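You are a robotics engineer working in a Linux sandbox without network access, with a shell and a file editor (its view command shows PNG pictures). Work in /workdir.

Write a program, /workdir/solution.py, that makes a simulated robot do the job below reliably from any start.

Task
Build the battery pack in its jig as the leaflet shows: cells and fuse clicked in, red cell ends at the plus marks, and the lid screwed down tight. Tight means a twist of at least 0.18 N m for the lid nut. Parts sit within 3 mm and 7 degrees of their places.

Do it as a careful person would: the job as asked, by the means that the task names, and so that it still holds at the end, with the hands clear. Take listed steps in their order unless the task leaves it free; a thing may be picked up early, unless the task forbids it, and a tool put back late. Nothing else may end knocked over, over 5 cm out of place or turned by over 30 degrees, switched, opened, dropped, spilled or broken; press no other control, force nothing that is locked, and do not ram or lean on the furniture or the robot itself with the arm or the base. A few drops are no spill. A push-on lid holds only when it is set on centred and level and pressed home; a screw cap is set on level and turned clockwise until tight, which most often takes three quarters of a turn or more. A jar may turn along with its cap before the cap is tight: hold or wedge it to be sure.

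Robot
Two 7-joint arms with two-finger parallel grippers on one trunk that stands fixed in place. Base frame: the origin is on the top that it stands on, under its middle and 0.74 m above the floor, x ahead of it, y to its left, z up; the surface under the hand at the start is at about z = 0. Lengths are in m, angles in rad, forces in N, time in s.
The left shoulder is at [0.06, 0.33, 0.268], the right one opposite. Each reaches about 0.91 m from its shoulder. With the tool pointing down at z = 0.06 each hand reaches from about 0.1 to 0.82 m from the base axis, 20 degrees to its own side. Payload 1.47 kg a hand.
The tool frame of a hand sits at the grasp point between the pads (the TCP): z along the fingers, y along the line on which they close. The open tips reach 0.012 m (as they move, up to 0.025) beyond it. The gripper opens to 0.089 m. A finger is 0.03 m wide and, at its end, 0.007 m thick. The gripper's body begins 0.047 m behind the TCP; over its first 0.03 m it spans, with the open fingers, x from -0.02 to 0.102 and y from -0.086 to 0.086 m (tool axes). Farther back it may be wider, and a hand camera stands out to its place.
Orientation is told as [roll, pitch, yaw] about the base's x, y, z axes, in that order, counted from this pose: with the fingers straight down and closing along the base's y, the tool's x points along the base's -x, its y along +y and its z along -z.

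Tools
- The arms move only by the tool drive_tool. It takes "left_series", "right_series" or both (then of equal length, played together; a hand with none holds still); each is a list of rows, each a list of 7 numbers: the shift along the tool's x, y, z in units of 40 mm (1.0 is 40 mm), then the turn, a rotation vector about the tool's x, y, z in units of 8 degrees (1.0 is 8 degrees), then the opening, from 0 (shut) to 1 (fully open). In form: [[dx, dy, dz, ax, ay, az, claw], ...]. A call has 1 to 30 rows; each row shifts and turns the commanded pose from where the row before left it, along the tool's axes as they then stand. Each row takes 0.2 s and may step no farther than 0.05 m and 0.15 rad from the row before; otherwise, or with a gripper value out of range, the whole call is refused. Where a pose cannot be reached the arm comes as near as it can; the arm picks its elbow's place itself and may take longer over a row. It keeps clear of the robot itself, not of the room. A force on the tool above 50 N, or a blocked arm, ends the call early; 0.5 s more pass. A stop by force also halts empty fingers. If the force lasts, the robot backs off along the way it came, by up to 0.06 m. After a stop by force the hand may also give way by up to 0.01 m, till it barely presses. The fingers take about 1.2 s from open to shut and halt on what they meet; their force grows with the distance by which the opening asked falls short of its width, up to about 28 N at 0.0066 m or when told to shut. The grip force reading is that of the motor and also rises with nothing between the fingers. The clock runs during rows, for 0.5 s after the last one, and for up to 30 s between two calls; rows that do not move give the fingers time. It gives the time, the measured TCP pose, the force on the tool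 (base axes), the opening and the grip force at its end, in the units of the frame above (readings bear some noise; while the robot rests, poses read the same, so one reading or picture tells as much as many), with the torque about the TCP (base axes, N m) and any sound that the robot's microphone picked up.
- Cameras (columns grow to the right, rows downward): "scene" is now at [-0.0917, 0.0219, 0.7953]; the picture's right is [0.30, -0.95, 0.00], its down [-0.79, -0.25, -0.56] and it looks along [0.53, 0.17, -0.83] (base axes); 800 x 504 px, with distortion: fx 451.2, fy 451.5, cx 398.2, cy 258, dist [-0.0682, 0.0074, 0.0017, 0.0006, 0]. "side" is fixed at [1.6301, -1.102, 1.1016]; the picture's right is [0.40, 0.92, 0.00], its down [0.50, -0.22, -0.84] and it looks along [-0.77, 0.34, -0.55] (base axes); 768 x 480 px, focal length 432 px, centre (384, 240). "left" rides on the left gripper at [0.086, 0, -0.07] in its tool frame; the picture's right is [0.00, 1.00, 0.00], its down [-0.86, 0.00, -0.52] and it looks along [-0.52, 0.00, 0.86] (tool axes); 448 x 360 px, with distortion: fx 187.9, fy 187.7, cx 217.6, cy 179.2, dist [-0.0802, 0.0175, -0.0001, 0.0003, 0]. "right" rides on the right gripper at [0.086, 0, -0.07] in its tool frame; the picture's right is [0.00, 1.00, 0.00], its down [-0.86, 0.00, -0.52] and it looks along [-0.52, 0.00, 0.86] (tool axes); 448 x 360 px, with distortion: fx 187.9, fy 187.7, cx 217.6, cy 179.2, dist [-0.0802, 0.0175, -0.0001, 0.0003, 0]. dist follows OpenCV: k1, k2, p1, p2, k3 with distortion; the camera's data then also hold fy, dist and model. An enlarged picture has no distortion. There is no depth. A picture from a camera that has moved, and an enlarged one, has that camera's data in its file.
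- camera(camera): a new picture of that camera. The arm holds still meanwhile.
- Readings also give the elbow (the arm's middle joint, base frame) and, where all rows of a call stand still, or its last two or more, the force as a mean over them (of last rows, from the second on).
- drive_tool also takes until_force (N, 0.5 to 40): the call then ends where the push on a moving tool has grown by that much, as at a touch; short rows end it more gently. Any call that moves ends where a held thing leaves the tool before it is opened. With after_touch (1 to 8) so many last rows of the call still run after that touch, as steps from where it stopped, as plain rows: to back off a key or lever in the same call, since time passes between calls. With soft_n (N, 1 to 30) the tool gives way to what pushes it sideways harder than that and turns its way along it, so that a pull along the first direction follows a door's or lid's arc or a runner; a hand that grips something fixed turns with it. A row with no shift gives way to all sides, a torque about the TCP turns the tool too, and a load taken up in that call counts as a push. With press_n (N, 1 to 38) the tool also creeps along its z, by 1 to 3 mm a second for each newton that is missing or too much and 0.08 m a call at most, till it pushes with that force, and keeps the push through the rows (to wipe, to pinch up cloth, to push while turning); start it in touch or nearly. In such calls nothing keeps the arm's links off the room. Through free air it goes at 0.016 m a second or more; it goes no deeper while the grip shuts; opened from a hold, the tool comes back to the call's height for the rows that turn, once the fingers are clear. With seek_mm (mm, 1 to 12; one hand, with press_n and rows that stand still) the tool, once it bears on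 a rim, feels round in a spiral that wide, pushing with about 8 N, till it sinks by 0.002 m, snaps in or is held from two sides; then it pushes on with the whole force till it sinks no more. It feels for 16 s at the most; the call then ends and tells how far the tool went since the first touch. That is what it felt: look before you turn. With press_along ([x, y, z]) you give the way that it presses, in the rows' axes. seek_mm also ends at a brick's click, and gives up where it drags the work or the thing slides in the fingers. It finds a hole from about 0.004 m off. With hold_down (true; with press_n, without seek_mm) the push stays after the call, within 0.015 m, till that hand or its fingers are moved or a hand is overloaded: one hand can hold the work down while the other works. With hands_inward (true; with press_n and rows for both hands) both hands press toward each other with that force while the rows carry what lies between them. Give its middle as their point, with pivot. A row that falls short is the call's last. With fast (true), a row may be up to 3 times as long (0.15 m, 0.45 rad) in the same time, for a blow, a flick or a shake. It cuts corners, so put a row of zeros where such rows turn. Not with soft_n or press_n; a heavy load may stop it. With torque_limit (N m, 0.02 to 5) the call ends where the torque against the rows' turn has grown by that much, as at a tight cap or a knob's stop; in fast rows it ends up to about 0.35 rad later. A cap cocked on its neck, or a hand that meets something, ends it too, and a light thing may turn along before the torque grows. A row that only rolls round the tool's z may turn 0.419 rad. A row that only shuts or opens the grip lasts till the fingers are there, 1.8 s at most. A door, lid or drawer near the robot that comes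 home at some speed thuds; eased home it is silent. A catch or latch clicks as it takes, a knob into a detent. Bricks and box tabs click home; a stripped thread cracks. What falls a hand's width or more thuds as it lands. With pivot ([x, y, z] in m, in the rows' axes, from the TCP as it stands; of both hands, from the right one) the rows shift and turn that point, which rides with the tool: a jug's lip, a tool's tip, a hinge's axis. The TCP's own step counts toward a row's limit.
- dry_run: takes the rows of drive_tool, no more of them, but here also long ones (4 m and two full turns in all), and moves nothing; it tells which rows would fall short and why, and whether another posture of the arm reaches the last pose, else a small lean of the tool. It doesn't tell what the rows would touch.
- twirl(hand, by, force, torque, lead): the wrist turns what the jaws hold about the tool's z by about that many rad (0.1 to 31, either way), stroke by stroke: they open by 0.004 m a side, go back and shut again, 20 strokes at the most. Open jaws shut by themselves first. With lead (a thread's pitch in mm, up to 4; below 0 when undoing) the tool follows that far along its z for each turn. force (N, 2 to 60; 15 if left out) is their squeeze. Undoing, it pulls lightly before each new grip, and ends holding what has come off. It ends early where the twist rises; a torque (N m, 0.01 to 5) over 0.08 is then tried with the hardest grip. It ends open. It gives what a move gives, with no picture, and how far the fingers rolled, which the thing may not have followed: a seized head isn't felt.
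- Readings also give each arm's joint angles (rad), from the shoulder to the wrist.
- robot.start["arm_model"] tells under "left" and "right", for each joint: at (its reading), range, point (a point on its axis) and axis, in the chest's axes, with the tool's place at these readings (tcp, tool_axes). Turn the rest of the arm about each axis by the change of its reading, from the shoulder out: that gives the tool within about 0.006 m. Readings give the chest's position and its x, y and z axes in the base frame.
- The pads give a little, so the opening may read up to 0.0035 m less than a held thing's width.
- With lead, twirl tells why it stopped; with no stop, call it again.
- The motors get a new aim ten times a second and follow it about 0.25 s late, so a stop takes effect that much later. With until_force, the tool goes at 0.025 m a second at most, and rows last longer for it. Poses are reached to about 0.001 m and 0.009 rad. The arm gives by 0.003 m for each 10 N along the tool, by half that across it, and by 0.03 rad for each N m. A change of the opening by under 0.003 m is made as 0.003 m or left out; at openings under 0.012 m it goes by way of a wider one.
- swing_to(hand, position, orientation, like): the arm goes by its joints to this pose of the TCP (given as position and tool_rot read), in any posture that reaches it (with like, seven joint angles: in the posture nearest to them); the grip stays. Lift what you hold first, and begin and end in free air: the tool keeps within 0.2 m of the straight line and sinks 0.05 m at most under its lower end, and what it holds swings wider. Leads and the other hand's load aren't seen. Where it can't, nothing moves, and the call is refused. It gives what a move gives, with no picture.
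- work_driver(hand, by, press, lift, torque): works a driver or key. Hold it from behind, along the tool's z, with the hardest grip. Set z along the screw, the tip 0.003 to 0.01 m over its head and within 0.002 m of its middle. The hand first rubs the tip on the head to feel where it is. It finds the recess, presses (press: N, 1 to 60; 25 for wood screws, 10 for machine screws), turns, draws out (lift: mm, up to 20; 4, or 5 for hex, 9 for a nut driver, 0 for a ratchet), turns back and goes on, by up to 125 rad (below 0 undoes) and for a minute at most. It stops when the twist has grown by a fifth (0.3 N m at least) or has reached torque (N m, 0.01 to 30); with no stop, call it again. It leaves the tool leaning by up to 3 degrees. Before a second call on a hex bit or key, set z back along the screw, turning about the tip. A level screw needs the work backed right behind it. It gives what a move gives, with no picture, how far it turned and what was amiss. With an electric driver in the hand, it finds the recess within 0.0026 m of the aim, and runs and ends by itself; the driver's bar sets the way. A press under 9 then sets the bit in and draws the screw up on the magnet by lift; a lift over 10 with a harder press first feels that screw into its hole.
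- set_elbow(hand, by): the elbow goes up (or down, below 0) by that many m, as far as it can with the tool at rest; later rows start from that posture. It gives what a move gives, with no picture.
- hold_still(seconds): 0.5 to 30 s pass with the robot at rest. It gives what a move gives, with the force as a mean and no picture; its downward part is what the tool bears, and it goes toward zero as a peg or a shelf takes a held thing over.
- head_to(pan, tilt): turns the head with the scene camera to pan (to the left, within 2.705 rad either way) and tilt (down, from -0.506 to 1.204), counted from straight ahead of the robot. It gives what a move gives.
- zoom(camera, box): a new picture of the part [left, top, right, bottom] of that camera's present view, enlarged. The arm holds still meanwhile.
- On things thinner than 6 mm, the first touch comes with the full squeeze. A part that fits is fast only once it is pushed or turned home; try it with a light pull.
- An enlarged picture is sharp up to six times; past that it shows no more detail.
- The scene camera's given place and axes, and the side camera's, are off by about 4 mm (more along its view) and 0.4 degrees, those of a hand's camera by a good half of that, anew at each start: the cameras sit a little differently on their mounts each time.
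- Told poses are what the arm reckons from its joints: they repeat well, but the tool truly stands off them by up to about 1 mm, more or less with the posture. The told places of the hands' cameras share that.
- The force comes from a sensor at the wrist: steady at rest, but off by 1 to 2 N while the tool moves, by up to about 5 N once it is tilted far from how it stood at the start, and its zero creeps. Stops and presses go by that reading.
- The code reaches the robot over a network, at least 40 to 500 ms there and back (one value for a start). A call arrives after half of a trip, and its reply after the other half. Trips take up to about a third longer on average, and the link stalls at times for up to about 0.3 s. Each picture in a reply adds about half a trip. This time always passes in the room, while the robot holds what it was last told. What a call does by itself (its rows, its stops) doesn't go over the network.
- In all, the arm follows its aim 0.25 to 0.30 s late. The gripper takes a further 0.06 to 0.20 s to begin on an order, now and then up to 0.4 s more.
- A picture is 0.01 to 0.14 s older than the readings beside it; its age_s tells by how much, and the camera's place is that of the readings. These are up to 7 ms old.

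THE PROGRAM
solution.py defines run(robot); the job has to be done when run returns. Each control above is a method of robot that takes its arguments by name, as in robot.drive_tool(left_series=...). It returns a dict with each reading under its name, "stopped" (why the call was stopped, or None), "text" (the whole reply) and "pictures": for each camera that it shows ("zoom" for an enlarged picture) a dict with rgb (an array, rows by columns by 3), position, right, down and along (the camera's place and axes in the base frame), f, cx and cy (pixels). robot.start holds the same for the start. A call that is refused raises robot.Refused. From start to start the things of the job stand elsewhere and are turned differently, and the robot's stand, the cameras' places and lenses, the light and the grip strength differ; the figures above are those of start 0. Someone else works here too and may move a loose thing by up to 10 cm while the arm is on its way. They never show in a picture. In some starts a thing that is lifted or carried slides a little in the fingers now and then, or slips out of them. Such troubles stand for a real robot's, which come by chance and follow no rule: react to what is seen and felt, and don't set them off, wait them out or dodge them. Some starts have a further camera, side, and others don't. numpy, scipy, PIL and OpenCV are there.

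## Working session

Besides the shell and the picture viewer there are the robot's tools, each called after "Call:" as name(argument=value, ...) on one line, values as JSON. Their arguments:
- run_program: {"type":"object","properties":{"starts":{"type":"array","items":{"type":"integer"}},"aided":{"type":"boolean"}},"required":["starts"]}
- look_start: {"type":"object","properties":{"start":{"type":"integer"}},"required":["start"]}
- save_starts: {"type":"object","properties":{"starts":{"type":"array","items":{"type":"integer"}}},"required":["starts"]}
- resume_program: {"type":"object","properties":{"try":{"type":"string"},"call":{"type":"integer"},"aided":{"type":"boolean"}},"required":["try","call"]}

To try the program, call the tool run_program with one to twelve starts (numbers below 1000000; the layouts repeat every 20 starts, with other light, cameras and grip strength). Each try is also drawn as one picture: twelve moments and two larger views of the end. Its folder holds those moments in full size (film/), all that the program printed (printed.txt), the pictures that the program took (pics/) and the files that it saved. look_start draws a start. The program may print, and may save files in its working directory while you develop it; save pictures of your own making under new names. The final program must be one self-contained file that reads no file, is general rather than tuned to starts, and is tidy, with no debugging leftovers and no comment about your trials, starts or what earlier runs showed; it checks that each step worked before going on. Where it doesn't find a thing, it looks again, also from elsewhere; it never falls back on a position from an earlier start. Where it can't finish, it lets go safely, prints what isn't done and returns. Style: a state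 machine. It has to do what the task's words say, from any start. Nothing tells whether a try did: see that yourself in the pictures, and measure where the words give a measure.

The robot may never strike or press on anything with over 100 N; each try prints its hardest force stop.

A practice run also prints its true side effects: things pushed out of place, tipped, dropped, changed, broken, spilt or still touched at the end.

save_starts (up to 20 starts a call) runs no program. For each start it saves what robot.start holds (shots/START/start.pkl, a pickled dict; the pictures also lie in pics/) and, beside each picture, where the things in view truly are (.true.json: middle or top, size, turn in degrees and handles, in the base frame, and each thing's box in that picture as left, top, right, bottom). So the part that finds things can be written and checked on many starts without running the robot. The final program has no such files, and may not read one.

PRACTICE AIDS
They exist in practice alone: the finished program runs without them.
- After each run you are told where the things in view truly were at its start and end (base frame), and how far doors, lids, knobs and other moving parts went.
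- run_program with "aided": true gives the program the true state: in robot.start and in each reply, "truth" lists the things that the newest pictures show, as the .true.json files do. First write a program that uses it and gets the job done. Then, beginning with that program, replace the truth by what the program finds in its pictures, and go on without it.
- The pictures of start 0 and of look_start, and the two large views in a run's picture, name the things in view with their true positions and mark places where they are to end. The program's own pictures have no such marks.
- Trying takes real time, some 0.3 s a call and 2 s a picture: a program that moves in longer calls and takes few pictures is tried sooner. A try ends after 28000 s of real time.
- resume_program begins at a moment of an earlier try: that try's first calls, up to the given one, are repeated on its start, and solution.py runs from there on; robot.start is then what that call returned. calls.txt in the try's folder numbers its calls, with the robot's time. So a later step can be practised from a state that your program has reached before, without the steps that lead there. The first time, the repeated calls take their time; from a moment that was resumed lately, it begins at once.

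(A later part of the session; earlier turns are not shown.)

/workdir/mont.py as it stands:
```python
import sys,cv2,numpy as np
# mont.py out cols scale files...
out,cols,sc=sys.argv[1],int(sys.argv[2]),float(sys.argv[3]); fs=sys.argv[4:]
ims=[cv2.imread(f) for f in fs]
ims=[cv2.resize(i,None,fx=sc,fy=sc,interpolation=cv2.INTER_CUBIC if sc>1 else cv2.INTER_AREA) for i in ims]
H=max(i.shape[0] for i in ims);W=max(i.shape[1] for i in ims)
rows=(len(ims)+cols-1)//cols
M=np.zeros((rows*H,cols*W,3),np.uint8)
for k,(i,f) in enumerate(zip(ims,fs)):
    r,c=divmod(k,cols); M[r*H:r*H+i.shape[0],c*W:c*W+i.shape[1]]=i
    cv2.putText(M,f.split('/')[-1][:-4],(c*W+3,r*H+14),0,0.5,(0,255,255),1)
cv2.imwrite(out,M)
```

Call:
run_program(starts=[20,21,22,23,24,25,26,27,28,29,30,31])

```text
start 20: the program ran to its end; ended at 1381 s after 836 calls; force stops 0; side effects: none; picture: runs/035_start20/film.png
truly, at the start (base frame, m): protection board middle [0.232, 0.105, 0.023], turned -180.0 degrees; output module middle [0.213, 0.185, 0.019], turned -180.0 degrees; battery case lid middle [0.487, 0.3, 0.031], turned -180.0 degrees; pack cell middle [0.747, 0.335, 0.017], turned -90.0 degrees; pack cell middle [0.747, 0.298, 0.017], turned 90.0 degrees; pack cell middle [0.747, 0.261, 0.017], turned 90.0 degrees; pack cell middle [0.747, 0.224, 0.017], turned -90.0 degrees; pack cell middle [0.747, 0.187, 0.017], turned 90.0 degrees; pack cell middle [0.747, 0.15, 0.017], turned -90.0 degrees; pack cell middle [0.747, 0.113, 0.017], turned -90.0 degrees; pack cell middle [0.747, 0.076, 0.017], turned 90.0 degrees; pack fuse middle [0.167, 0.105, 0.02], turned -180.0 degrees; lid nut middle [0.242, 0.33, 0.016], turned -180.0 degrees; lid nut middle [0.18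, 0.33, 0.016], turned -180.0 degrees; lid nut middle [0.242, 0.265, 0.016], turned -180.0 degrees; lid nut middle [0.18, 0.265, 0.016], turned -180.0 degrees
truly, at the end (base frame, m): protection board middle [0.348, 0.15, 0.024], turned 180.0 degrees; output module middle [0.302, 0.15, 0.023], turned 180.0 degrees; battery case lid middle [0.476, 0.151, 0.05], turned 180.0 degrees; pack cell middle [0.383, 0.151, 0.024], turned 180.0 degrees; pack cell middle [0.416, 0.151, 0.024], turned -180.0 degrees; pack cell middle [0.449, 0.151, 0.023], turned -180.0 degrees; pack cell middle [0.515, 0.151, 0.023], turned -180.0 degrees; pack cell middle [0.581, 0.151, 0.023], turned 180.0 degrees; pack cell middle [0.614, 0.151, 0.023], turned -180.0 degrees; pack cell middle [0.548, 0.151, 0.023], turned -180.0 degrees; pack cell middle [0.482, 0.151, 0.023], turned 180.0 degrees; pack fuse middle [0.319, 0.172, 0.024], turned -180.0 degrees; lid nut middle [0.652, 0.116, 0.045], turned 148.0 degrees; lid nut middle [0.3, 0.117, 0.045], turned 171.0 degrees; lid nut middle [0.3, 0.185, 0.045], turned 141.0 degrees; lid nut middle [0.652, 0.184, 0.045], turned -144.0 degrees
The pack is built.
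clock 1381.1 calls 836 pictures 74

start 21: the program ran to its end; ended at 1779 s after 910 calls; force stops 0; side effects: none; picture: runs/035_start21/film.png
truly, at the start (base frame, m): protection board middle [0.232, 0.105, 0.023], turned -180.0 degrees; output module middle [0.213, 0.185, 0.019], turned -180.0 degrees; battery case lid middle [0.487, 0.3, 0.031], turned -180.0 degrees; pack cell middle [0.747, 0.335, 0.017], turned -90.0 degrees; pack cell middle [0.747, 0.298, 0.017], turned 90.0 degrees; pack cell middle [0.747, 0.261, 0.017], turned 90.0 degrees; pack cell middle [0.747, 0.224, 0.017], turned -90.0 degrees; pack cell middle [0.747, 0.187, 0.017], turned 90.0 degrees; pack cell middle [0.747, 0.15, 0.017], turned -90.0 degrees; pack cell middle [0.747, 0.113, 0.017], turned -90.0 degrees; pack cell middle [0.747, 0.076, 0.017], turned 90.0 degrees; lid nut middle [0.242, 0.33, 0.016], turned -180.0 degrees; lid nut middle [0.18, 0.33, 0.016], turned -180.0 degrees; lid nut middle [0.242, 0.265, 0.016], turned -180.0 degrees; lid nut middle [0.18, 0.265, 0.016], turned -180.0 degrees; battery pack leaflet middle [0.514, -0.097, 0.133], turned -174.0 degrees
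truly, at the end (base frame, m): protection board middle [0.348, 0.15, 0.024], turned -180.0 degrees; output module middle [0.302, 0.15, 0.023], turned -179.0 degrees; battery case lid middle [0.476, 0.15, 0.05], turned 180.0 degrees; pack cell middle [0.384, 0.15, 0.023], turned 180.0 degrees; pack cell middle [0.417, 0.15, 0.023], turned 180.0 degrees; pack cell middle [0.45, 0.15, 0.023], turned 180.0 degrees; pack cell middle [0.516, 0.15, 0.023], turned 180.0 degrees; pack cell middle [0.582, 0.15, 0.024], turned 180.0 degrees; pack cell middle [0.615, 0.15, 0.024], turned -180.0 degrees; pack cell middle [0.549, 0.15, 0.023], turned 180.0 degrees; pack cell middle [0.483, 0.15, 0.023], turned 180.0 degrees; pack fuse middle [0.32, 0.171, 0.024], turned -180.0 degrees; lid nut middle [0.652, 0.116, 0.045], turned 168.0 degrees; lid nut middle [0.3, 0.116, 0.045], turned 148.0 degrees; lid nut middle [0.301, 0.184, 0.045], turned 145.0 degrees; lid nut middle [0.653, 0.184, 0.045], turned -145.0 degrees
step 9: no protection board is in sight
step 13: the nut is not on its stud
The pack is built.
clock 1779.1 calls 910 pictures 91

start 22: the program ran to its end; ended at 1702 s after 832 calls; force stops 0; side effects: none; picture: runs/035_start22/film.png
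truly, at the start (base frame, m): protection board middle [0.232, 0.105, 0.023], turned 180.0 degrees; output module middle [0.213, 0.185, 0.019], turned -180.0 degrees; battery case lid middle [0.487, 0.3, 0.031], turned -180.0 degrees; pack cell middle [0.747, 0.334, 0.017], turned -90.0 degrees; pack cell middle [0.747, 0.297, 0.017], turned 90.0 degrees; pack cell middle [0.747, 0.26, 0.017], turned 90.0 degrees; pack cell middle [0.747, 0.223, 0.017], turned -90.0 degrees; pack cell middle [0.747, 0.186, 0.017], turned 90.0 degrees; pack cell middle [0.747, 0.149, 0.017], turned -90.0 degrees; pack cell middle [0.747, 0.112, 0.017], turned -90.0 degrees; pack cell middle [0.747, 0.075, 0.017], turned 90.0 degrees; lid nut middle [0.242, 0.33, 0.016], turned -180.0 degrees; lid nut middle [0.18, 0.33, 0.016], turned -180.0 degrees; lid nut middle [0.242, 0.265, 0.016], turned -180.0 degrees; lid nut middle [0.18, 0.265, 0.016], turned -180.0 degrees; battery pack leaflet middle [0.498, -0.097, 0.133], turned -175.0 degrees
truly, at the end (base frame, m): protection board middle [0.349, 0.151, 0.024], turned 180.0 degrees; output module middle [0.303, 0.151, 0.023], turned 180.0 degrees; battery case lid middle [0.477, 0.151, 0.05], turned 180.0 degrees; pack cell middle [0.384, 0.151, 0.023], turned 180.0 degrees; pack cell middle [0.417, 0.151, 0.023], turned 180.0 degrees; pack cell middle [0.45, 0.151, 0.023], turned 179.0 degrees; pack cell middle [0.516, 0.15, 0.023], turned 180.0 degrees; pack cell middle [0.582, 0.15, 0.023], turned 180.0 degrees; pack cell middle [0.615, 0.15, 0.023], turned -180.0 degrees; pack cell middle [0.549, 0.15, 0.023], turned 180.0 degrees; pack cell middle [0.483, 0.15, 0.023], turned 180.0 degrees; pack fuse middle [0.32, 0.172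, 0.024], turned -180.0 degrees; lid nut middle [0.653, 0.116, 0.045], turned 157.0 degrees; lid nut middle [0.301, 0.117, 0.045], turned 156.0 degrees; lid nut middle [0.301, 0.185, 0.045], turned 125.0 degrees; lid nut middle [0.653, 0.184, 0.045], turned -163.0 degrees
step 9: no protection board is in sight
The pack is built.
clock 1701.6 calls 832 pictures 80

start 23: the program ran to its end; ended at 1425 s after 852 calls; force stops 0; side effects: none; picture: runs/035_start23/film.png
truly, at the start (base frame, m): protection board middle [0.232, 0.105, 0.023], turned -180.0 degrees; output module middle [0.213, 0.185, 0.019], turned -180.0 degrees; battery case lid middle [0.487, 0.3, 0.031], turned -180.0 degrees; pack cell middle [0.747, 0.335, 0.017], turned -90.0 degrees; pack cell middle [0.747, 0.298, 0.017], turned 90.0 degrees; pack cell middle [0.747, 0.261, 0.017], turned 90.0 degrees; pack cell middle [0.747, 0.224, 0.017], turned -90.0 degrees; pack cell middle [0.747, 0.187, 0.017], turned 90.0 degrees; pack cell middle [0.747, 0.15, 0.017], turned -90.0 degrees; pack cell middle [0.747, 0.113, 0.017], turned -90.0 degrees; pack cell middle [0.747, 0.076, 0.017], turned 90.0 degrees; pack fuse middle [0.167, 0.105, 0.02], turned -180.0 degrees; lid nut middle [0.242, 0.33, 0.016], turned -180.0 degrees; lid nut middle [0.18, 0.33, 0.016], turned -180.0 degrees; lid nut middle [0.242, 0.265, 0.016], turned -180.0 degrees; lid nut middle [0.18, 0.265, 0.016], turned -180.0 degrees
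truly, at the end (base frame, m): protection board middle [0.349, 0.152, 0.024], turned 180.0 degrees; output module middle [0.302, 0.151, 0.023], turned 180.0 degrees; battery case lid middle [0.478, 0.151, 0.05], turned 180.0 degrees; pack cell middle [0.384, 0.151, 0.023], turned -180.0 degrees; pack cell middle [0.417, 0.151, 0.023], turned 179.0 degrees; pack cell middle [0.45, 0.151, 0.024], turned 180.0 degrees; pack cell middle [0.516, 0.151, 0.023], turned -180.0 degrees; pack cell middle [0.582, 0.151, 0.023], turned 180.0 degrees; pack cell middle [0.615, 0.151, 0.023], turned -180.0 degrees; pack cell middle [0.549, 0.151, 0.023], turned -180.0 degrees; pack cell middle [0.483, 0.151, 0.023], turned 180.0 degrees; pack fuse middle [0.32, 0.172, 0.024], turned -180.0 degrees; lid nut middle [0.653, 0.117, 0.045], turned 156.0 degrees; lid nut middle [0.301, 0.117, 0.045], turned 153.0 degrees; lid nut middle [0.301, 0.185, 0.045], turned 80.0 degrees; lid nut middle [0.653, 0.185, 0.045], turned -171.0 degrees
step 9: no protection board is in sight
The pack is built.
clock 1425.3 calls 852 pictures 80

start 24: the program ran to its end; ended at 1705 s after 945 calls; force stops 0; side effects: none; picture: runs/035_start24/film.png
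truly, at the start (base frame, m): protection board middle [0.232, 0.105, 0.023], turned -180.0 degrees; output module middle [0.213, 0.185, 0.019], turned -180.0 degrees; battery case lid middle [0.487, 0.3, 0.031], turned -180.0 degrees; pack cell middle [0.747, 0.335, 0.017], turned -90.0 degrees; pack cell middle [0.747, 0.298, 0.017], turned 90.0 degrees; pack cell middle [0.747, 0.261, 0.017], turned 90.0 degrees; pack cell middle [0.747, 0.224, 0.017], turned -90.0 degrees; pack cell middle [0.747, 0.187, 0.017], turned 90.0 degrees; pack cell middle [0.747, 0.15, 0.017], turned -90.0 degrees; pack cell middle [0.747, 0.113, 0.017], turned -90.0 degrees; pack cell middle [0.747, 0.076, 0.017], turned 90.0 degrees; pack fuse middle [0.167, 0.105, 0.02], turned -180.0 degrees; lid nut middle [0.242, 0.33, 0.016], turned -180.0 degrees; lid nut middle [0.18, 0.33, 0.016], turned -180.0 degrees; lid nut middle [0.242, 0.265, 0.016], turned -180.0 degrees; lid nut middle [0.18, 0.265, 0.016], turned -180.0 degrees
truly, at the end (base frame, m): protection board middle [0.348, 0.15, 0.024], turned -180.0 degrees; output module middle [0.302, 0.15, 0.023], turned -179.0 degrees; battery case lid middle [0.477, 0.15, 0.05], turned -180.0 degrees; pack cell middle [0.384, 0.15, 0.023], turned 180.0 degrees; pack cell middle [0.417, 0.15, 0.023], turned 180.0 degrees; pack cell middle [0.45, 0.15, 0.024], turned 180.0 degrees; pack cell middle [0.516, 0.15, 0.023], turned -180.0 degrees; pack cell middle [0.549, 0.15, 0.023], turned -180.0 degrees; pack cell middle [0.615, 0.15, 0.023], turned 180.0 degrees; pack cell middle [0.582, 0.15, 0.023], turned -180.0 degrees; pack cell middle [0.483, 0.15, 0.023], turned 180.0 degrees; pack fuse middle [0.32, 0.171, 0.024],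 turned -180.0 degrees; lid nut middle [0.653, 0.116, 0.045], turned 158.0 degrees; lid nut middle [0.301, 0.116, 0.045], turned 138.0 degrees; lid nut middle [0.301, 0.184, 0.045], turned 139.0 degrees; lid nut middle [0.653, 0.184, 0.045], turned -178.0 degrees
step 2: the part slipped out of the fingers
step 2: the fingers met something over the cell
step 9: no protection board is in sight
The pack is built.
clock 1705.0 calls 945 pictures 96

start 25: the program ran to its end; ended at 1318 s after 812 calls; force stops 0; side effects: none; picture: runs/035_start25/film.png
truly, at the start (base frame, m): protection board middle [0.232, 0.105, 0.023], turned 180.0 degrees; output module middle [0.213, 0.185, 0.019], turned -180.0 degrees; battery case lid middle [0.487, 0.3, 0.031], turned -180.0 degrees; pack cell middle [0.747, 0.334, 0.017], turned -90.0 degrees; pack cell middle [0.747, 0.297, 0.017], turned 90.0 degrees; pack cell middle [0.747, 0.26, 0.017], turned 90.0 degrees; pack cell middle [0.747, 0.223, 0.017], turned -90.0 degrees; pack cell middle [0.747, 0.186, 0.017], turned 90.0 degrees; pack cell middle [0.747, 0.149, 0.017], turned -90.0 degrees; pack cell middle [0.747, 0.112, 0.017], turned -90.0 degrees; pack cell middle [0.747, 0.075, 0.017], turned 90.0 degrees; pack fuse middle [0.167, 0.105, 0.02], turned -180.0 degrees; lid nut middle [0.242, 0.33, 0.016], turned -180.0 degrees; lid nut middle [0.18, 0.33, 0.016], turned -180.0 degrees; lid nut middle [0.242, 0.265, 0.016], turned -180.0 degrees; lid nut middle [0.18, 0.265, 0.016], turned -180.0 degrees
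truly, at the end (base frame, m): protection board middle [0.349, 0.151, 0.024], turned 180.0 degrees; output module middle [0.303, 0.151, 0.023], turned -180.0 degrees; battery case lid middle [0.477, 0.151, 0.05], turned 180.0 degrees; pack cell middle [0.384, 0.151, 0.023], turned 180.0 degrees; pack cell middle [0.417, 0.151, 0.023], turned -180.0 degrees; pack cell middle [0.45, 0.151, 0.023], turned 180.0 degrees; pack cell middle [0.516, 0.151, 0.023], turned -180.0 degrees; pack cell middle [0.549, 0.151, 0.023], turned -180.0 degrees; pack cell middle [0.615, 0.151, 0.024], turned 180.0 degrees; pack cell middle [0.582, 0.151, 0.023], turned -179.0 degrees; pack cell middle [0.483, 0.151, 0.023], turned -180.0 degrees; pack fuse middle [0.32, 0.172, 0.024], turned -180.0 degrees; lid nut middle [0.653, 0.117, 0.045], turned 142.0 degrees; lid nut middle [0.301, 0.117, 0.045], turned 148.0 degrees; lid nut middle [0.301, 0.185, 0.045], turned -144.0 degrees; lid nut middle [0.653, 0.185, 0.045], turned -170.0 degrees
The pack is built.
clock 1318.1 calls 812 pictures 74

start 26: the program ran to its end; ended at 1350 s after 789 calls; force stops 0; side effects: none; picture: runs/035_start26/film.png
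truly, at the start (base frame, m): protection board middle [0.232, 0.105, 0.023], turned -180.0 degrees; output module middle [0.213, 0.185, 0.019], turned -180.0 degrees; battery case lid middle [0.487, 0.3, 0.031], turned -180.0 degrees; pack cell middle [0.747, 0.335, 0.017], turned -90.0 degrees; pack cell middle [0.747, 0.298, 0.017], turned 90.0 degrees; pack cell middle [0.747, 0.261, 0.017], turned 90.0 degrees; pack cell middle [0.747, 0.224, 0.017], turned -90.0 degrees; pack cell middle [0.747, 0.187, 0.017], turned 90.0 degrees; pack cell middle [0.747, 0.15, 0.017], turned -90.0 degrees; pack cell middle [0.747, 0.113, 0.017], turned -90.0 degrees; pack cell middle [0.747, 0.076, 0.017], turned 90.0 degrees; lid nut middle [0.242, 0.33, 0.016], turned -180.0 degrees; lid nut middle [0.18, 0.33, 0.016], turned -180.0 degrees; lid nut middle [0.242, 0.265, 0.016], turned -180.0 degrees; lid nut middle [0.18, 0.265, 0.016], turned -180.0 degrees; battery pack leaflet middle [0.445, -0.105, 0.133], turned -173.0 degrees
truly, at the end (base frame, m): protection board middle [0.349, 0.151, 0.024], turned 180.0 degrees; output module middle [0.303, 0.151, 0.023], turned 180.0 degrees; battery case lid middle [0.477, 0.151, 0.05], turned -180.0 degrees; pack cell middle [0.384, 0.151, 0.023], turned 179.0 degrees; pack cell middle [0.417, 0.151, 0.023], turned 180.0 degrees; pack cell middle [0.45, 0.151, 0.023], turned 180.0 degrees; pack cell middle [0.483, 0.151, 0.023], turned 180.0 degrees; pack cell middle [0.549, 0.151, 0.023], turned 180.0 degrees; pack cell middle [0.615, 0.151, 0.023], turned -180.0 degrees; pack cell middle [0.582, 0.151, 0.023], turned 180.0 degrees; pack cell middle [0.516, 0.151, 0.023], turned 180.0 degrees; pack fuse middle [0.32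, 0.172, 0.024], turned 180.0 degrees; lid nut middle [0.653, 0.117, 0.045], turned -179.0 degrees; lid nut middle [0.301, 0.117, 0.045], turned 137.0 degrees; lid nut middle [0.301, 0.185, 0.045], turned 136.0 degrees; lid nut middle [0.653, 0.185, 0.045], turned -176.0 degrees
step 9: no protection board is in sight
The pack is built.
clock 1350.5 calls 789 pictures 80

start 27: the program ran to its end; ended at 1594 s after 861 calls; force stops 0; side effects: none; picture: runs/035_start27/film.png
truly, at the start (base frame, m): protection board middle [0.232, 0.105, 0.023], turned -180.0 degrees; output module middle [0.213, 0.185, 0.019], turned -180.0 degrees; battery case lid middle [0.487, 0.3, 0.031], turned -180.0 degrees; pack cell middle [0.747, 0.335, 0.017], turned -90.0 degrees; pack cell middle [0.747, 0.298, 0.017], turned 90.0 degrees; pack cell middle [0.747, 0.261, 0.017], turned 90.0 degrees; pack cell middle [0.747, 0.224, 0.017], turned -90.0 degrees; pack cell middle [0.747, 0.187, 0.017], turned 90.0 degrees; pack cell middle [0.747, 0.15, 0.017], turned -90.0 degrees; pack cell middle [0.747, 0.113, 0.017], turned -90.0 degrees; pack cell middle [0.747, 0.076, 0.017], turned 90.0 degrees; lid nut middle [0.242, 0.33, 0.016], turned -180.0 degrees; lid nut middle [0.18, 0.33, 0.016], turned -180.0 degrees; lid nut middle [0.242, 0.265, 0.016], turned -180.0 degrees; lid nut middle [0.18, 0.265, 0.016], turned -180.0 degrees; battery kit board middle [0.477, 0.21, 0.009], turned -180.0 degrees
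truly, at the end (base frame, m): protection board middle [0.349, 0.151, 0.024], turned 180.0 degrees; output module middle [0.302, 0.151, 0.023], turned -180.0 degrees; battery case lid middle [0.477, 0.151, 0.05], turned 180.0 degrees; pack cell middle [0.383, 0.151, 0.023], turned 180.0 degrees; pack cell middle [0.417, 0.151, 0.023], turned 180.0 degrees; pack cell middle [0.45, 0.151, 0.023], turned 180.0 degrees; pack cell middle [0.515, 0.151, 0.023], turned 180.0 degrees; pack cell middle [0.581, 0.151, 0.023], turned 180.0 degrees; pack cell middle [0.614, 0.151, 0.023], turned -180.0 degrees; pack cell middle [0.548, 0.151, 0.024], turned 180.0 degrees; pack cell middle [0.483, 0.151, 0.023], turned 180.0 degrees; pack fuse middle [0.319, 0.172, 0.024], turned 180.0 degrees; lid nut middle [0.653, 0.117, 0.045], turned 165.0 degrees; lid nut middle [0.301, 0.117, 0.045], turned 164.0 degrees; lid nut middle [0.3, 0.185, 0.045], turned -129.0 degrees; lid nut middle [0.652, 0.185, 0.045], turned -136.0 degrees
step 9: no protection board is in sight
The pack is built.
clock 1594.3 calls 861 pictures 80

start 28: the program ran to its end; ended at 1313 s after 801 calls; force stops 0; side effects: none; picture: runs/035_start28/film.png
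truly, at the start (base frame, m): protection board middle [0.232, 0.105, 0.023], turned -180.0 degrees; output module middle [0.213, 0.185, 0.019], turned -180.0 degrees; battery case lid middle [0.487, 0.3, 0.031], turned -180.0 degrees; pack cell middle [0.747, 0.335, 0.017], turned -90.0 degrees; pack cell middle [0.747, 0.298, 0.017], turned 90.0 degrees; pack cell middle [0.747, 0.261, 0.017], turned 90.0 degrees; pack cell middle [0.747, 0.224, 0.017], turned -90.0 degrees; pack cell middle [0.747, 0.187, 0.017], turned 90.0 degrees; pack cell middle [0.747, 0.15, 0.017], turned -90.0 degrees; pack cell middle [0.747, 0.113, 0.017], turned -90.0 degrees; pack cell middle [0.747, 0.076, 0.017], turned 90.0 degrees; pack fuse middle [0.167, 0.105, 0.02], turned -180.0 degrees; lid nut middle [0.242, 0.33, 0.016], turned -180.0 degrees; lid nut middle [0.18, 0.33, 0.016], turned -180.0 degrees; lid nut middle [0.242, 0.265, 0.016], turned -180.0 degrees; lid nut middle [0.18, 0.265, 0.016], turned -180.0 degrees
truly, at the end (base frame, m): protection board middle [0.348, 0.151, 0.024], turned 180.0 degrees; output module middle [0.302, 0.15, 0.023], turned -180.0 degrees; battery case lid middle [0.476, 0.151, 0.05], turned -180.0 degrees; pack cell middle [0.383, 0.151, 0.024], turned 180.0 degrees; pack cell middle [0.416, 0.151, 0.023], turned 180.0 degrees; pack cell middle [0.449, 0.151, 0.023], turned -180.0 degrees; pack cell middle [0.515, 0.151, 0.024], turned 180.0 degrees; pack cell middle [0.581, 0.151, 0.024], turned -180.0 degrees; pack cell middle [0.614, 0.151, 0.023], turned -180.0 degrees; pack cell middle [0.548, 0.151, 0.023], turned 180.0 degrees; pack cell middle [0.482, 0.151, 0.023], turned 180.0 degrees; pack fuse middle [0.319, 0.172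, 0.024], turned -179.0 degrees; lid nut middle [0.653, 0.117, 0.045], turned -173.0 degrees; lid nut middle [0.301, 0.117, 0.045], turned 95.0 degrees; lid nut middle [0.3, 0.185, 0.045], turned 140.0 degrees; lid nut middle [0.652, 0.185, 0.045], turned -176.0 degrees
The pack is built.
clock 1312.8 calls 801 pictures 74

start 29: the program ran to its end; ended at 1493 s after 806 calls; force stops 0; side effects: none; picture: runs/035_start29/film.png
truly, at the start (base frame, m): protection board middle [0.232, 0.105, 0.023], turned 180.0 degrees; output module middle [0.213, 0.185, 0.019], turned -180.0 degrees; battery case lid middle [0.487, 0.3, 0.031], turned -180.0 degrees; pack cell middle [0.747, 0.334, 0.017], turned -90.0 degrees; pack cell middle [0.747, 0.297, 0.017], turned 90.0 degrees; pack cell middle [0.747, 0.26, 0.017], turned 90.0 degrees; pack cell middle [0.747, 0.223, 0.017], turned -90.0 degrees; pack cell middle [0.747, 0.186, 0.017], turned 90.0 degrees; pack cell middle [0.747, 0.149, 0.017], turned -90.0 degrees; pack cell middle [0.747, 0.112, 0.017], turned -90.0 degrees; pack cell middle [0.747, 0.075, 0.017], turned 90.0 degrees; pack fuse middle [0.167, 0.105, 0.02], turned -180.0 degrees; lid nut middle [0.242, 0.33, 0.016], turned -180.0 degrees; lid nut middle [0.18, 0.33, 0.016], turned -180.0 degrees; lid nut middle [0.242, 0.265, 0.016], turned -180.0 degrees; lid nut middle [0.18, 0.265, 0.016], turned -180.0 degrees
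truly, at the end (base frame, m): protection board middle [0.349, 0.15, 0.024], turned -180.0 degrees; output module middle [0.302, 0.15, 0.023], turned -179.0 degrees; battery case lid middle [0.478, 0.15, 0.05], turned 180.0 degrees; pack cell middle [0.384, 0.15, 0.023], turned -180.0 degrees; pack cell middle [0.417, 0.15, 0.024], turned 180.0 degrees; pack cell middle [0.45, 0.15, 0.023], turned 180.0 degrees; pack cell middle [0.516, 0.15, 0.023], turned -180.0 degrees; pack cell middle [0.549, 0.15, 0.023], turned 180.0 degrees; pack cell middle [0.615, 0.15, 0.023], turned -180.0 degrees; pack cell middle [0.582, 0.15, 0.023], turned -180.0 degrees; pack cell middle [0.483, 0.15, 0.023], turned -179.0 degrees; pack fuse middle [0.32, 0.171, 0.024], turned -179.0 degrees; lid nut middle [0.653, 0.116, 0.045], turned -174.0 degrees; lid nut middle [0.301, 0.116, 0.045], turned 152.0 degrees; lid nut middle [0.301, 0.184, 0.045], turned -132.0 degrees; lid nut middle [0.653, 0.184, 0.045], turned -132.0 degrees
The pack is built.
clock 1493.0 calls 806 pictures 74

start 30: the program ran to its end; ended at 1341 s after 831 calls; force stops 0; side effects: none; picture: runs/035_start30/film.png
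truly, at the start (base frame, m): protection board middle [0.232, 0.105, 0.023], turned -180.0 degrees; output module middle [0.213, 0.185, 0.019], turned -180.0 degrees; battery case lid middle [0.487, 0.3, 0.031], turned -180.0 degrees; pack cell middle [0.747, 0.335, 0.017], turned -90.0 degrees; pack cell middle [0.747, 0.298, 0.017], turned 90.0 degrees; pack cell middle [0.747, 0.261, 0.017], turned 90.0 degrees; pack cell middle [0.747, 0.224, 0.017], turned -90.0 degrees; pack cell middle [0.747, 0.187, 0.017], turned 90.0 degrees; pack cell middle [0.747, 0.15, 0.017], turned -90.0 degrees; pack cell middle [0.747, 0.113, 0.017], turned -90.0 degrees; pack cell middle [0.747, 0.076, 0.017], turned 90.0 degrees; pack fuse middle [0.167, 0.105, 0.02], turned -180.0 degrees; lid nut middle [0.242, 0.33, 0.016], turned -180.0 degrees; lid nut middle [0.242, 0.265, 0.016], turned -180.0 degrees; lid nut middle [0.18, 0.265, 0.016], turned -180.0 degrees; battery pack leaflet middle [0.49, -0.108, 0.133], turned -179.0 degrees
truly, at the end (base frame, m): protection board middle [0.349, 0.151, 0.024], turned 180.0 degrees; output module middle [0.302, 0.15, 0.023], turned -180.0 degrees; battery case lid middle [0.476, 0.151, 0.05], turned 180.0 degrees; pack cell middle [0.383, 0.15, 0.023], turned 180.0 degrees; pack cell middle [0.416, 0.151, 0.023], turned 180.0 degrees; pack cell middle [0.449, 0.151, 0.023], turned 180.0 degrees; pack cell middle [0.515, 0.151, 0.023], turned -180.0 degrees; pack cell middle [0.548, 0.151, 0.024], turned 180.0 degrees; pack cell middle [0.614, 0.151, 0.023], turned 180.0 degrees; pack cell middle [0.581, 0.151, 0.023], turned -180.0 degrees; pack cell middle [0.482, 0.151, 0.024], turned -180.0 degrees; pack fuse middle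 [0.319, 0.171, 0.024], turned -180.0 degrees; lid nut middle [0.652, 0.117, 0.045], turned 159.0 degrees; lid nut middle [0.3, 0.116, 0.045], turned 155.0 degrees; lid nut middle [0.3, 0.184, 0.045], turned -130.0 degrees; lid nut middle [0.652, 0.185, 0.045], turned -160.0 degrees
The pack is built.
clock 1341.3 calls 831 pictures 74

start 31: the program ran to its end; ended at 2136 s after 1020 calls; force stops 0; side effects: none; picture: runs/035_start31/film.png
truly, at the start (base frame, m): protection board middle [0.232, 0.105, 0.023], turned -180.0 degrees; output module middle [0.213, 0.185, 0.019], turned -180.0 degrees; battery case lid middle [0.487, 0.3, 0.031], turned -180.0 degrees; pack cell middle [0.747, 0.335, 0.017], turned -90.0 degrees; pack cell middle [0.747, 0.298, 0.017], turned 90.0 degrees; pack cell middle [0.747, 0.261, 0.017], turned 90.0 degrees; pack cell middle [0.747, 0.224, 0.017], turned -90.0 degrees; pack cell middle [0.747, 0.187, 0.017], turned 90.0 degrees; pack cell middle [0.747, 0.15, 0.017], turned -90.0 degrees; pack cell middle [0.747, 0.113, 0.017], turned -90.0 degrees; pack cell middle [0.747, 0.076, 0.017], turned 90.0 degrees; lid nut middle [0.242, 0.33, 0.016], turned -180.0 degrees; lid nut middle [0.18, 0.33, 0.016], turned -180.0 degrees; lid nut middle [0.242, 0.265, 0.016], turned -180.0 degrees; lid nut middle [0.18, 0.265, 0.016], turned -180.0 degrees; battery pack leaflet middle [0.477, -0.109, 0.133], turned -180.0 degrees
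truly, at the end (base frame, m): protection board middle [0.345, 0.152, 0.024], turned -180.0 degrees; output module middle [0.299, 0.152, 0.023], turned -180.0 degrees; battery case lid middle [0.473, 0.152, 0.05], turned 180.0 degrees; pack cell middle [0.381, 0.152, 0.024], turned 180.0 degrees; pack cell middle [0.414, 0.152, 0.023], turned -180.0 degrees; pack cell middle [0.447, 0.152, 0.023], turned -180.0 degrees; pack cell middle [0.513, 0.152, 0.023], turned -180.0 degrees; pack cell middle [0.579, 0.152, 0.023], turned -180.0 degrees; pack cell middle [0.612, 0.152, 0.023], turned -180.0 degrees; pack cell middle [0.546, 0.152, 0.023], turned -180.0 degrees; pack cell middle [0.48, 0.152, 0.023], turned 180.0 degrees; pack fuse middle [0.317, 0.173, 0.024], turned -180.0 degrees; lid nut middle [0.65, 0.187, 0.045], turned 5.0 degrees; lid nut middle [0.298, 0.118, 0.045], turned 157.0 degrees; lid nut middle [0.298, 0.186, 0.045], turned 137.0 degrees; lid nut middle [0.65, 0.119, 0.045], turned -158.0 degrees
step 14: the part slipped out of the fingers
step 14: the nut is not on its stud
step 14: the fingers met something over the nut
step 14: the hand did not get where it should: out of reach
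step 15: the fingers met something over the nut
step 15: the hand did not get where it should: out of reach
step 15: the hand did not get where it should: out of reach
The pack is built.
clock 2135.8 calls 1020 pictures 111
```

```bash
cd /workdir && python3 rep.py 035; grep -m1 -A0 'spot 5' runs/035_start2[0-7]/log.txt
```

```text
== 035_start20 dry 0 clock 1381.1 calls 836 pictures 74
  nut retries 0
== 035_start21 dry 0 clock 1779.1 calls 910 pictures 91
  9 !! approach Setback('no protection board is in sight') call 523 [384. 152. 72.]
  13 stands [-2.3 0.2 0.4] share 0.13
  13 !! tighten Setback('the nut is not on its stud') call 699 [306. 185. 97.]
  nut retries 0
== 035_start22 dry 0 clock 1701.6 calls 832 pictures 80
  9 !! approach Setback('no protection board is in sight') call 502 [385. 150. 71.]
  nut retries 0
== 035_start23 dry 0 clock 1425.3 calls 852 pictures 80
  9 !! approach Setback('no protection board is in sight') call 510 [384. 152. 71.]
  nut retries 0
== 035_start24 dry 0 clock 1705.0 calls 945 pictures 96
  2 !! carry Setback('the part slipped out of the fingers') call 93 [675. 131. 81.]
  2 !! pick Setback('the fingers met something over the cell') call 127 [693. 111. 40.]
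  5 bore 12.0:0 10.6:0 9.1:0 7.7:0 6.6:0 6.0:3 5.3:5 3.8:5 2.4:4 1.5:6 1.1:11 1.0:12 0.7:14 0.7:18 0.5:20 -0.3:22 -3.3:18 [ 1. -1.] False
  5 pressed -0.9 True
  9 !! approach Setback('no protection board is in sight') call 607 [384. 152. 72.]
  nut retries 0
== 035_start25 dry 0 clock 1318.1 calls 812 pictures 74
  nut retries 0
== 035_start26 dry 0 clock 1350.5 calls 789 pictures 80
  9 !! approach Setback('no protection board is in sight') call 494 [386. 150. 71.]
  nut retries 0
== 035_start27 dry 0 clock 1594.3 calls 861 pictures 80
  9 !! approach Setback('no protection board is in sight') call 540 [385. 150. 72.]
  nut retries 0
== 035_start28 dry 0 clock 1312.8 calls 801 pictures 74
  nut retries 0
== 035_start29 dry 0 clock 1493.0 calls 806 pictures 74
  5 bore 11.6:0 10.4:-0 8.8:-0 7.8:-0 6.2:-0 5.4:2 4.9:4 4.3:6 3.9:9 3.7:12 2.9:12 2.8:16 2.3:17 2.3:20 2.2:22 1.1:24 0.2:25 -0.7:26 -2.1:27 -2.
  5 pressed -0.3 True
  nut retries 0
== 035_start30 dry 0 clock 1341.3 calls 831 pictures 74
  nut retries 0
== 035_start31 dry 1 clock 2135.8 calls 1020 pictures 111
  3 held [-1.6 -0. -3. 1.7 0.2] share 0.85
  14 !! carry Setback('the part slipped out of the fingers') call 717 [403. 249. 102.]
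  14 stands [-0.2 -0.4 0.2] share 0.03
  14 stands [-0.5 0.3 0.3] share 0.06
  14 !! tighten Setback('the nut is not on its stud') call 793 [652. 116. 96.]
  14 !! pick Setback('the fingers met something over the nut') call 827 [831. 121. 36.]
  14 !! recover Setback('the hand did not get where it should: out of reach') call 830 [829. 122. 126.]
  15 !! pick Setback('the fingers met something over the nut') call 913 [831. 122. 36.]
  15 !! recover Setback('the hand did not get where it should: out of reach') call 916 [829. 123. 116.]
  15 !! recover Setback('the hand did not get where it should: out of reach') call 919 [827. 124. 144.]
  nut retries 0
runs/035_start20/log.txt:  spot 5 score 0.81 share 0.47 at [231.4 104.5  14.8] [0. 0. 0.]
--
runs/035_start21/log.txt:  spot 5 score 0.81 share 0.56 at [233.6 104.9  13.6] [ 0. -0. -0.]
--
runs/035_start22/log.txt:  spot 5 score 0.87 share 0.56 at [231.2 104.4  13.2] [0. 0. 0.]
--
runs/035_start23/log.txt:  spot 5 score 0.83 share 0.48 at [230.8 104.3  14.4] [ 0.  0. -0.]
--
runs/035_start24/log.txt:  spot 5 score 0.85 share 0.61 at [231.1 106.1  15.3] [ 0.  0. -0.]
--
runs/035_start25/log.txt:  spot 5 score 0.83 share 0.63 at [231.5 104.8  13.9] [ 0.  0. -0.]
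--
runs/035_start26/log.txt:  spot 5 score 0.59 share 0.49 at [232.4 106.7  14.8] [-0. -0. -1.]
--
runs/035_start27/log.txt:  spot 5 score 0.73 share 0.50 at [233.4 105.7  13.6] [-0. -0. -0.]
```

```bash
cd /workdir && sed -n '/step 13 nut done/,$p' runs/035_start31/log.txt | grep -v '^  spot\|rivals\|weighs' | sed 's/  */ /g' | cut -c1-150
```

```text
step 13 nut done
[approach step 14 t=1144 call 703]
 plan to [654. 117. 39.] pinch 0 open 37 hold [ 1.7 -0. 5.4] z [-0.17 0.01 -0.99] [-0.17 -0. -0.99]
 plan to [654. 117. 39.] pinch 0 open 37 hold [1.7 0. 5.4] z [-0.17 -0.02 -0.99] [-0.17 -0. -0.99]
 picked [ 0.1 -0.2 0.2] gap 25.6 q [-0.5 -0.5 0.7 3.1 0.5 0.8 -0.2]
 pull -0.40
 !! carry Setback('the part slipped out of the fingers') call 717 [403. 249. 102.]
[recover step 14 t=1167 call 717]
[survey step 14 t=1173 call 720]
 case [-2. -0.5 0.5 -0.8] share 0.46
[approach step 14 t=1193 call 734]
 plan to [466. 150. 77.] pinch 0 open 37 hold [ 3.9 0. -10.9] z [-0.19 -0.36 -0.91] [ 0.91 0. -0.41]
 plan to [466. 150. 77.] pinch 0 open 37 hold [ 3.9 -0. -10.9] z [ 0.02 0.41 -0.91] [ 0.91 0. -0.41]
 picked [ 0.1 -0.8 0.5] gap 25.0 q [ 1. -0.1 -0.6 2.8 -0.7 0.8 -0.6]
 pull 0.40
[approach step 14 t=1276 call 761]
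 plan to [652. 116. 39.] pinch 0 open 37 hold [-9.1 0. -0.4] z [-0.41 -0. -0.91] [ 0.91 0. -0.41]
 plan to [652. 116. 39.] pinch 0 open 37 hold [-9.1 0. -0.4] z [-0.41 -0. -0.91] [ 0.91 0. -0.41]
 picked [-0.5 -0.3 0.5] gap 24.0 q [ 0.1 1.1 0.7 1. 2.7 -1.6 -2.5]
 pull 0.00
 held [ 0.3 -0.1 -0.6 -6.5 -0. ] share 0.85
 case [ 0.1 -0.6 -0.8 5.8] share 0.60
 insert [-0.4 0.1 5.5] [-0.6 -0.9 5.3] False False
 stands [-0.2 -0.4 0.2] share 0.03
 stands [-0.5 0.3 0.3] share 0.06
 !! tighten Setback('the nut is not on its stud') call 793 [652. 116. 96.]
[recover step 14 t=1346 call 793]
[survey step 14 t=1353 call 796]
 case [ 1. 1.6 0.4 -3.9] share 0.45
[approach step 14 t=1373 call 810]
 plan to [652. 117. 39.] pinch 0 open 37 hold [-3.2 0. 6.3] z [ 0.32 -0.06 -0.95] [ 0.32 0. -0.95]
 plan to [652. 117. 39.] pinch 0 open 32 hold [-3.2 0. 6.3] z [ 0.29 -0.14 -0.95] [ 0.32 0. -0.95]
 !! pick Setback('the fingers met something over the nut') call 827 [831. 121. 36.]
[recover step 14 t=1433 call 827]
 !! recover Setback('the hand did not get where it should: out of reach') call 830 [829. 122. 126.]
[recover step 14 t=1438 call 830]
[survey step 14 t=1444 call 833]
 case [-0.2 -0.1 -0. -1.2] share 0.37
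[approach step 14 t=1464 call 847]
 plan to [652. 116. 39.] pinch 0 open 37 hold [1.7 0. 5.4] z [-0.14 0.09 -0.99] [-0.17 -0. -0.99]
 plan to [652. 116. 39.] pinch 0 open 37 hold [1.7 0. 5.4] z [-0.13 0.11 -0.99] [-0.17 -0. -0.99]
 picked [-0.3 0.2 -1.1] gap 25.6 q [ 1.2 -1.2 -1.2 3.2 -1.1 1.3 0.5]
 pull -0.20
 held [-0.4 -0.1 -0.4 3.3 -0. ] share 0.51
 case [-0.6 1.2 -0.5 -1.6] share 0.46
 insert [0.6 0.1 3.7] [0.6 0.1 3.7] False the force on the tool changed by as much False
 stands [ 0. -0.7 -0.7] share 0.67
 twirl : 19.199 strokes: 7 [ 1. 0.1 -2.7]
 twirl : 5.376 strokes: 4 stopped: the twist at the wrist rose to the torque asked for [ 0.7 -0.1 -3.7]
 stands [ 0. -0. -0.7] share 0.71
step 14 nut done
[approach step 15 t=1674 call 896]
 plan to [652. 185. 38.] pinch 0 open 37 hold [-3.2 -0. 6.3] z [ 0.32 -0.06 -0.95] [ 0.32 -0. -0.95]
 plan to [652. 185. 38.] pinch 0 open 37 hold [-3.2 0. 6.3] z [ 0.29 -0.15 -0.95] [ 0.32 -0. -0.95]
 !! pick Setback('the fingers met something over the nut') call 913 [831. 122. 36.]
[recover step 15 t=1699 call 913]
 !! recover Setback('the hand did not get where it should: out of reach') call 916 [829. 123. 116.]
[recover step 15 t=1704 call 916]
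 !! recover Setback('the hand did not get where it should: out of reach') call 919 [827. 124. 144.]
[recover step 15 t=1710 call 919]
[survey step 15 t=1710 call 919]
 case [-0.2 -1.6 -0.1 -0. ] share 0.34
[approach step 15 t=1732 call 933]
 plan to [652. 184. 38.] pinch 0 open 37 hold [-3.2 0. 6.3] z [ 0.3 -0.13 -0.95] [ 0.32 -0. -0.95]
 dry : row 1, 2 (row 1: the arm is stretched; short by 0.004 m and 0.
 plan to [652. 184. 38.] pinch 0 open 37 hold [-8.8 0. 4.3] z [ 0.46 -0.14 -0.88] [ 0.48 -0. -0.88]
 picked [-0.1 -0. 0.4] gap 25.6 q [ 0.2 1.2 0. 1. -0. 0.5 -0. ]
 pull 0.00
 held [-0.3 -0.1 -1.5 21.6 -0. ] share 0.89
 case [-0. 1.9 -0.6 0.2] share 0.53
 insert [-0.1 -0.3 5.4] [-2.8 1.8 5.1] False False
 stands [-0.2 -0.1 -0.3] share 0.71
 twirl : 19.199 strokes: 7 [ 0.6 -0.4 -2.8]
 twirl : 5.603 strokes: 4 stopped: the twist at the wrist rose to the torque asked for [ 0.8 0.1 -3.3]
 stands [0. 0. 0.2] share 0.78
step 15 nut done
[approach step 16 t=1954 call 979]
 plan to [297. 120. 37.] pinch 0 open 37 hold [3.2 0. 5. ] z [-0.32 -0.03 -0.95] [-0.32 0. -0.95]
 plan to [297. 120. 37.] pinch 0 open 37 hold [ 3.2 -0. 5. ] z [-0.32 -0.01 -0.95] [-0.32 0. -0.95]
 picked [-0.1 -0.5 0.1] gap 25.9 q [ 0.1 -0.6 -0.2 3.2 -0.2 0.9 0.1]
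 pull -0.20
 held [-0.5 -0.1 -0.4 3.6 0. ] share 0.60
 case [ 1.8 -1.1 1.3 1.6] share 0.47
 insert [ 0.7 -0.2 5.6] [-1.5 0.1 3.6] True it sank and bears again, or is held from False
 stands [-0.5 0.1 -1.4] share 0.77
 twirl : 19.199 strokes: 7 [ 0.9 -0. -2.6]
 twirl : 6.318 strokes: 5 stopped: the twist at the wrist rose to the torque asked for [ 0.7 -0.5 -3.2]
 stands [-0.4 0. -1.2] share 0.82
step 16 nut done
```

```bash
cd /workdir && o=runs/035_start31/out; ls $o | grep 's1[45].*jpg' | grep -v survey | tr '\n' ' '; python3 mont.py tmp/m.png 4 0.6 $(ls $o/*s14*.jpg | grep -v survey | sed -n '3,12p') $(ls $o/*s15*.jpg | grep -v survey | sed -n '2p') $(ls runs/035_start21/out/*s13_tighten.jpg | head -1)
```

```text
059_s14_approach.jpg 060_s14_approach.jpg 067_s14_approach.jpg 068_s14_approach.jpg 069_s14_approach.jpg 070_s14_approach.jpg 071_s14_align.jpg 072_s14_tighten.jpg 073_s14_tighten.jpg 080_s14_approach.jpg 081_s14_approach.jpg 088_s14_approach.jpg 089_s14_approach.jpg 090_s14_align.jpg 091_s14_tighten.jpg 092_s14_verify.jpg 093_s15_approach.jpg 094_s15_approach.jpg 101_s15_approach.jpg 102_s15_approach.jpg 103_s15_align.jpg 104_s15_tighten.jpg 105_s15_verify.jpg 
```

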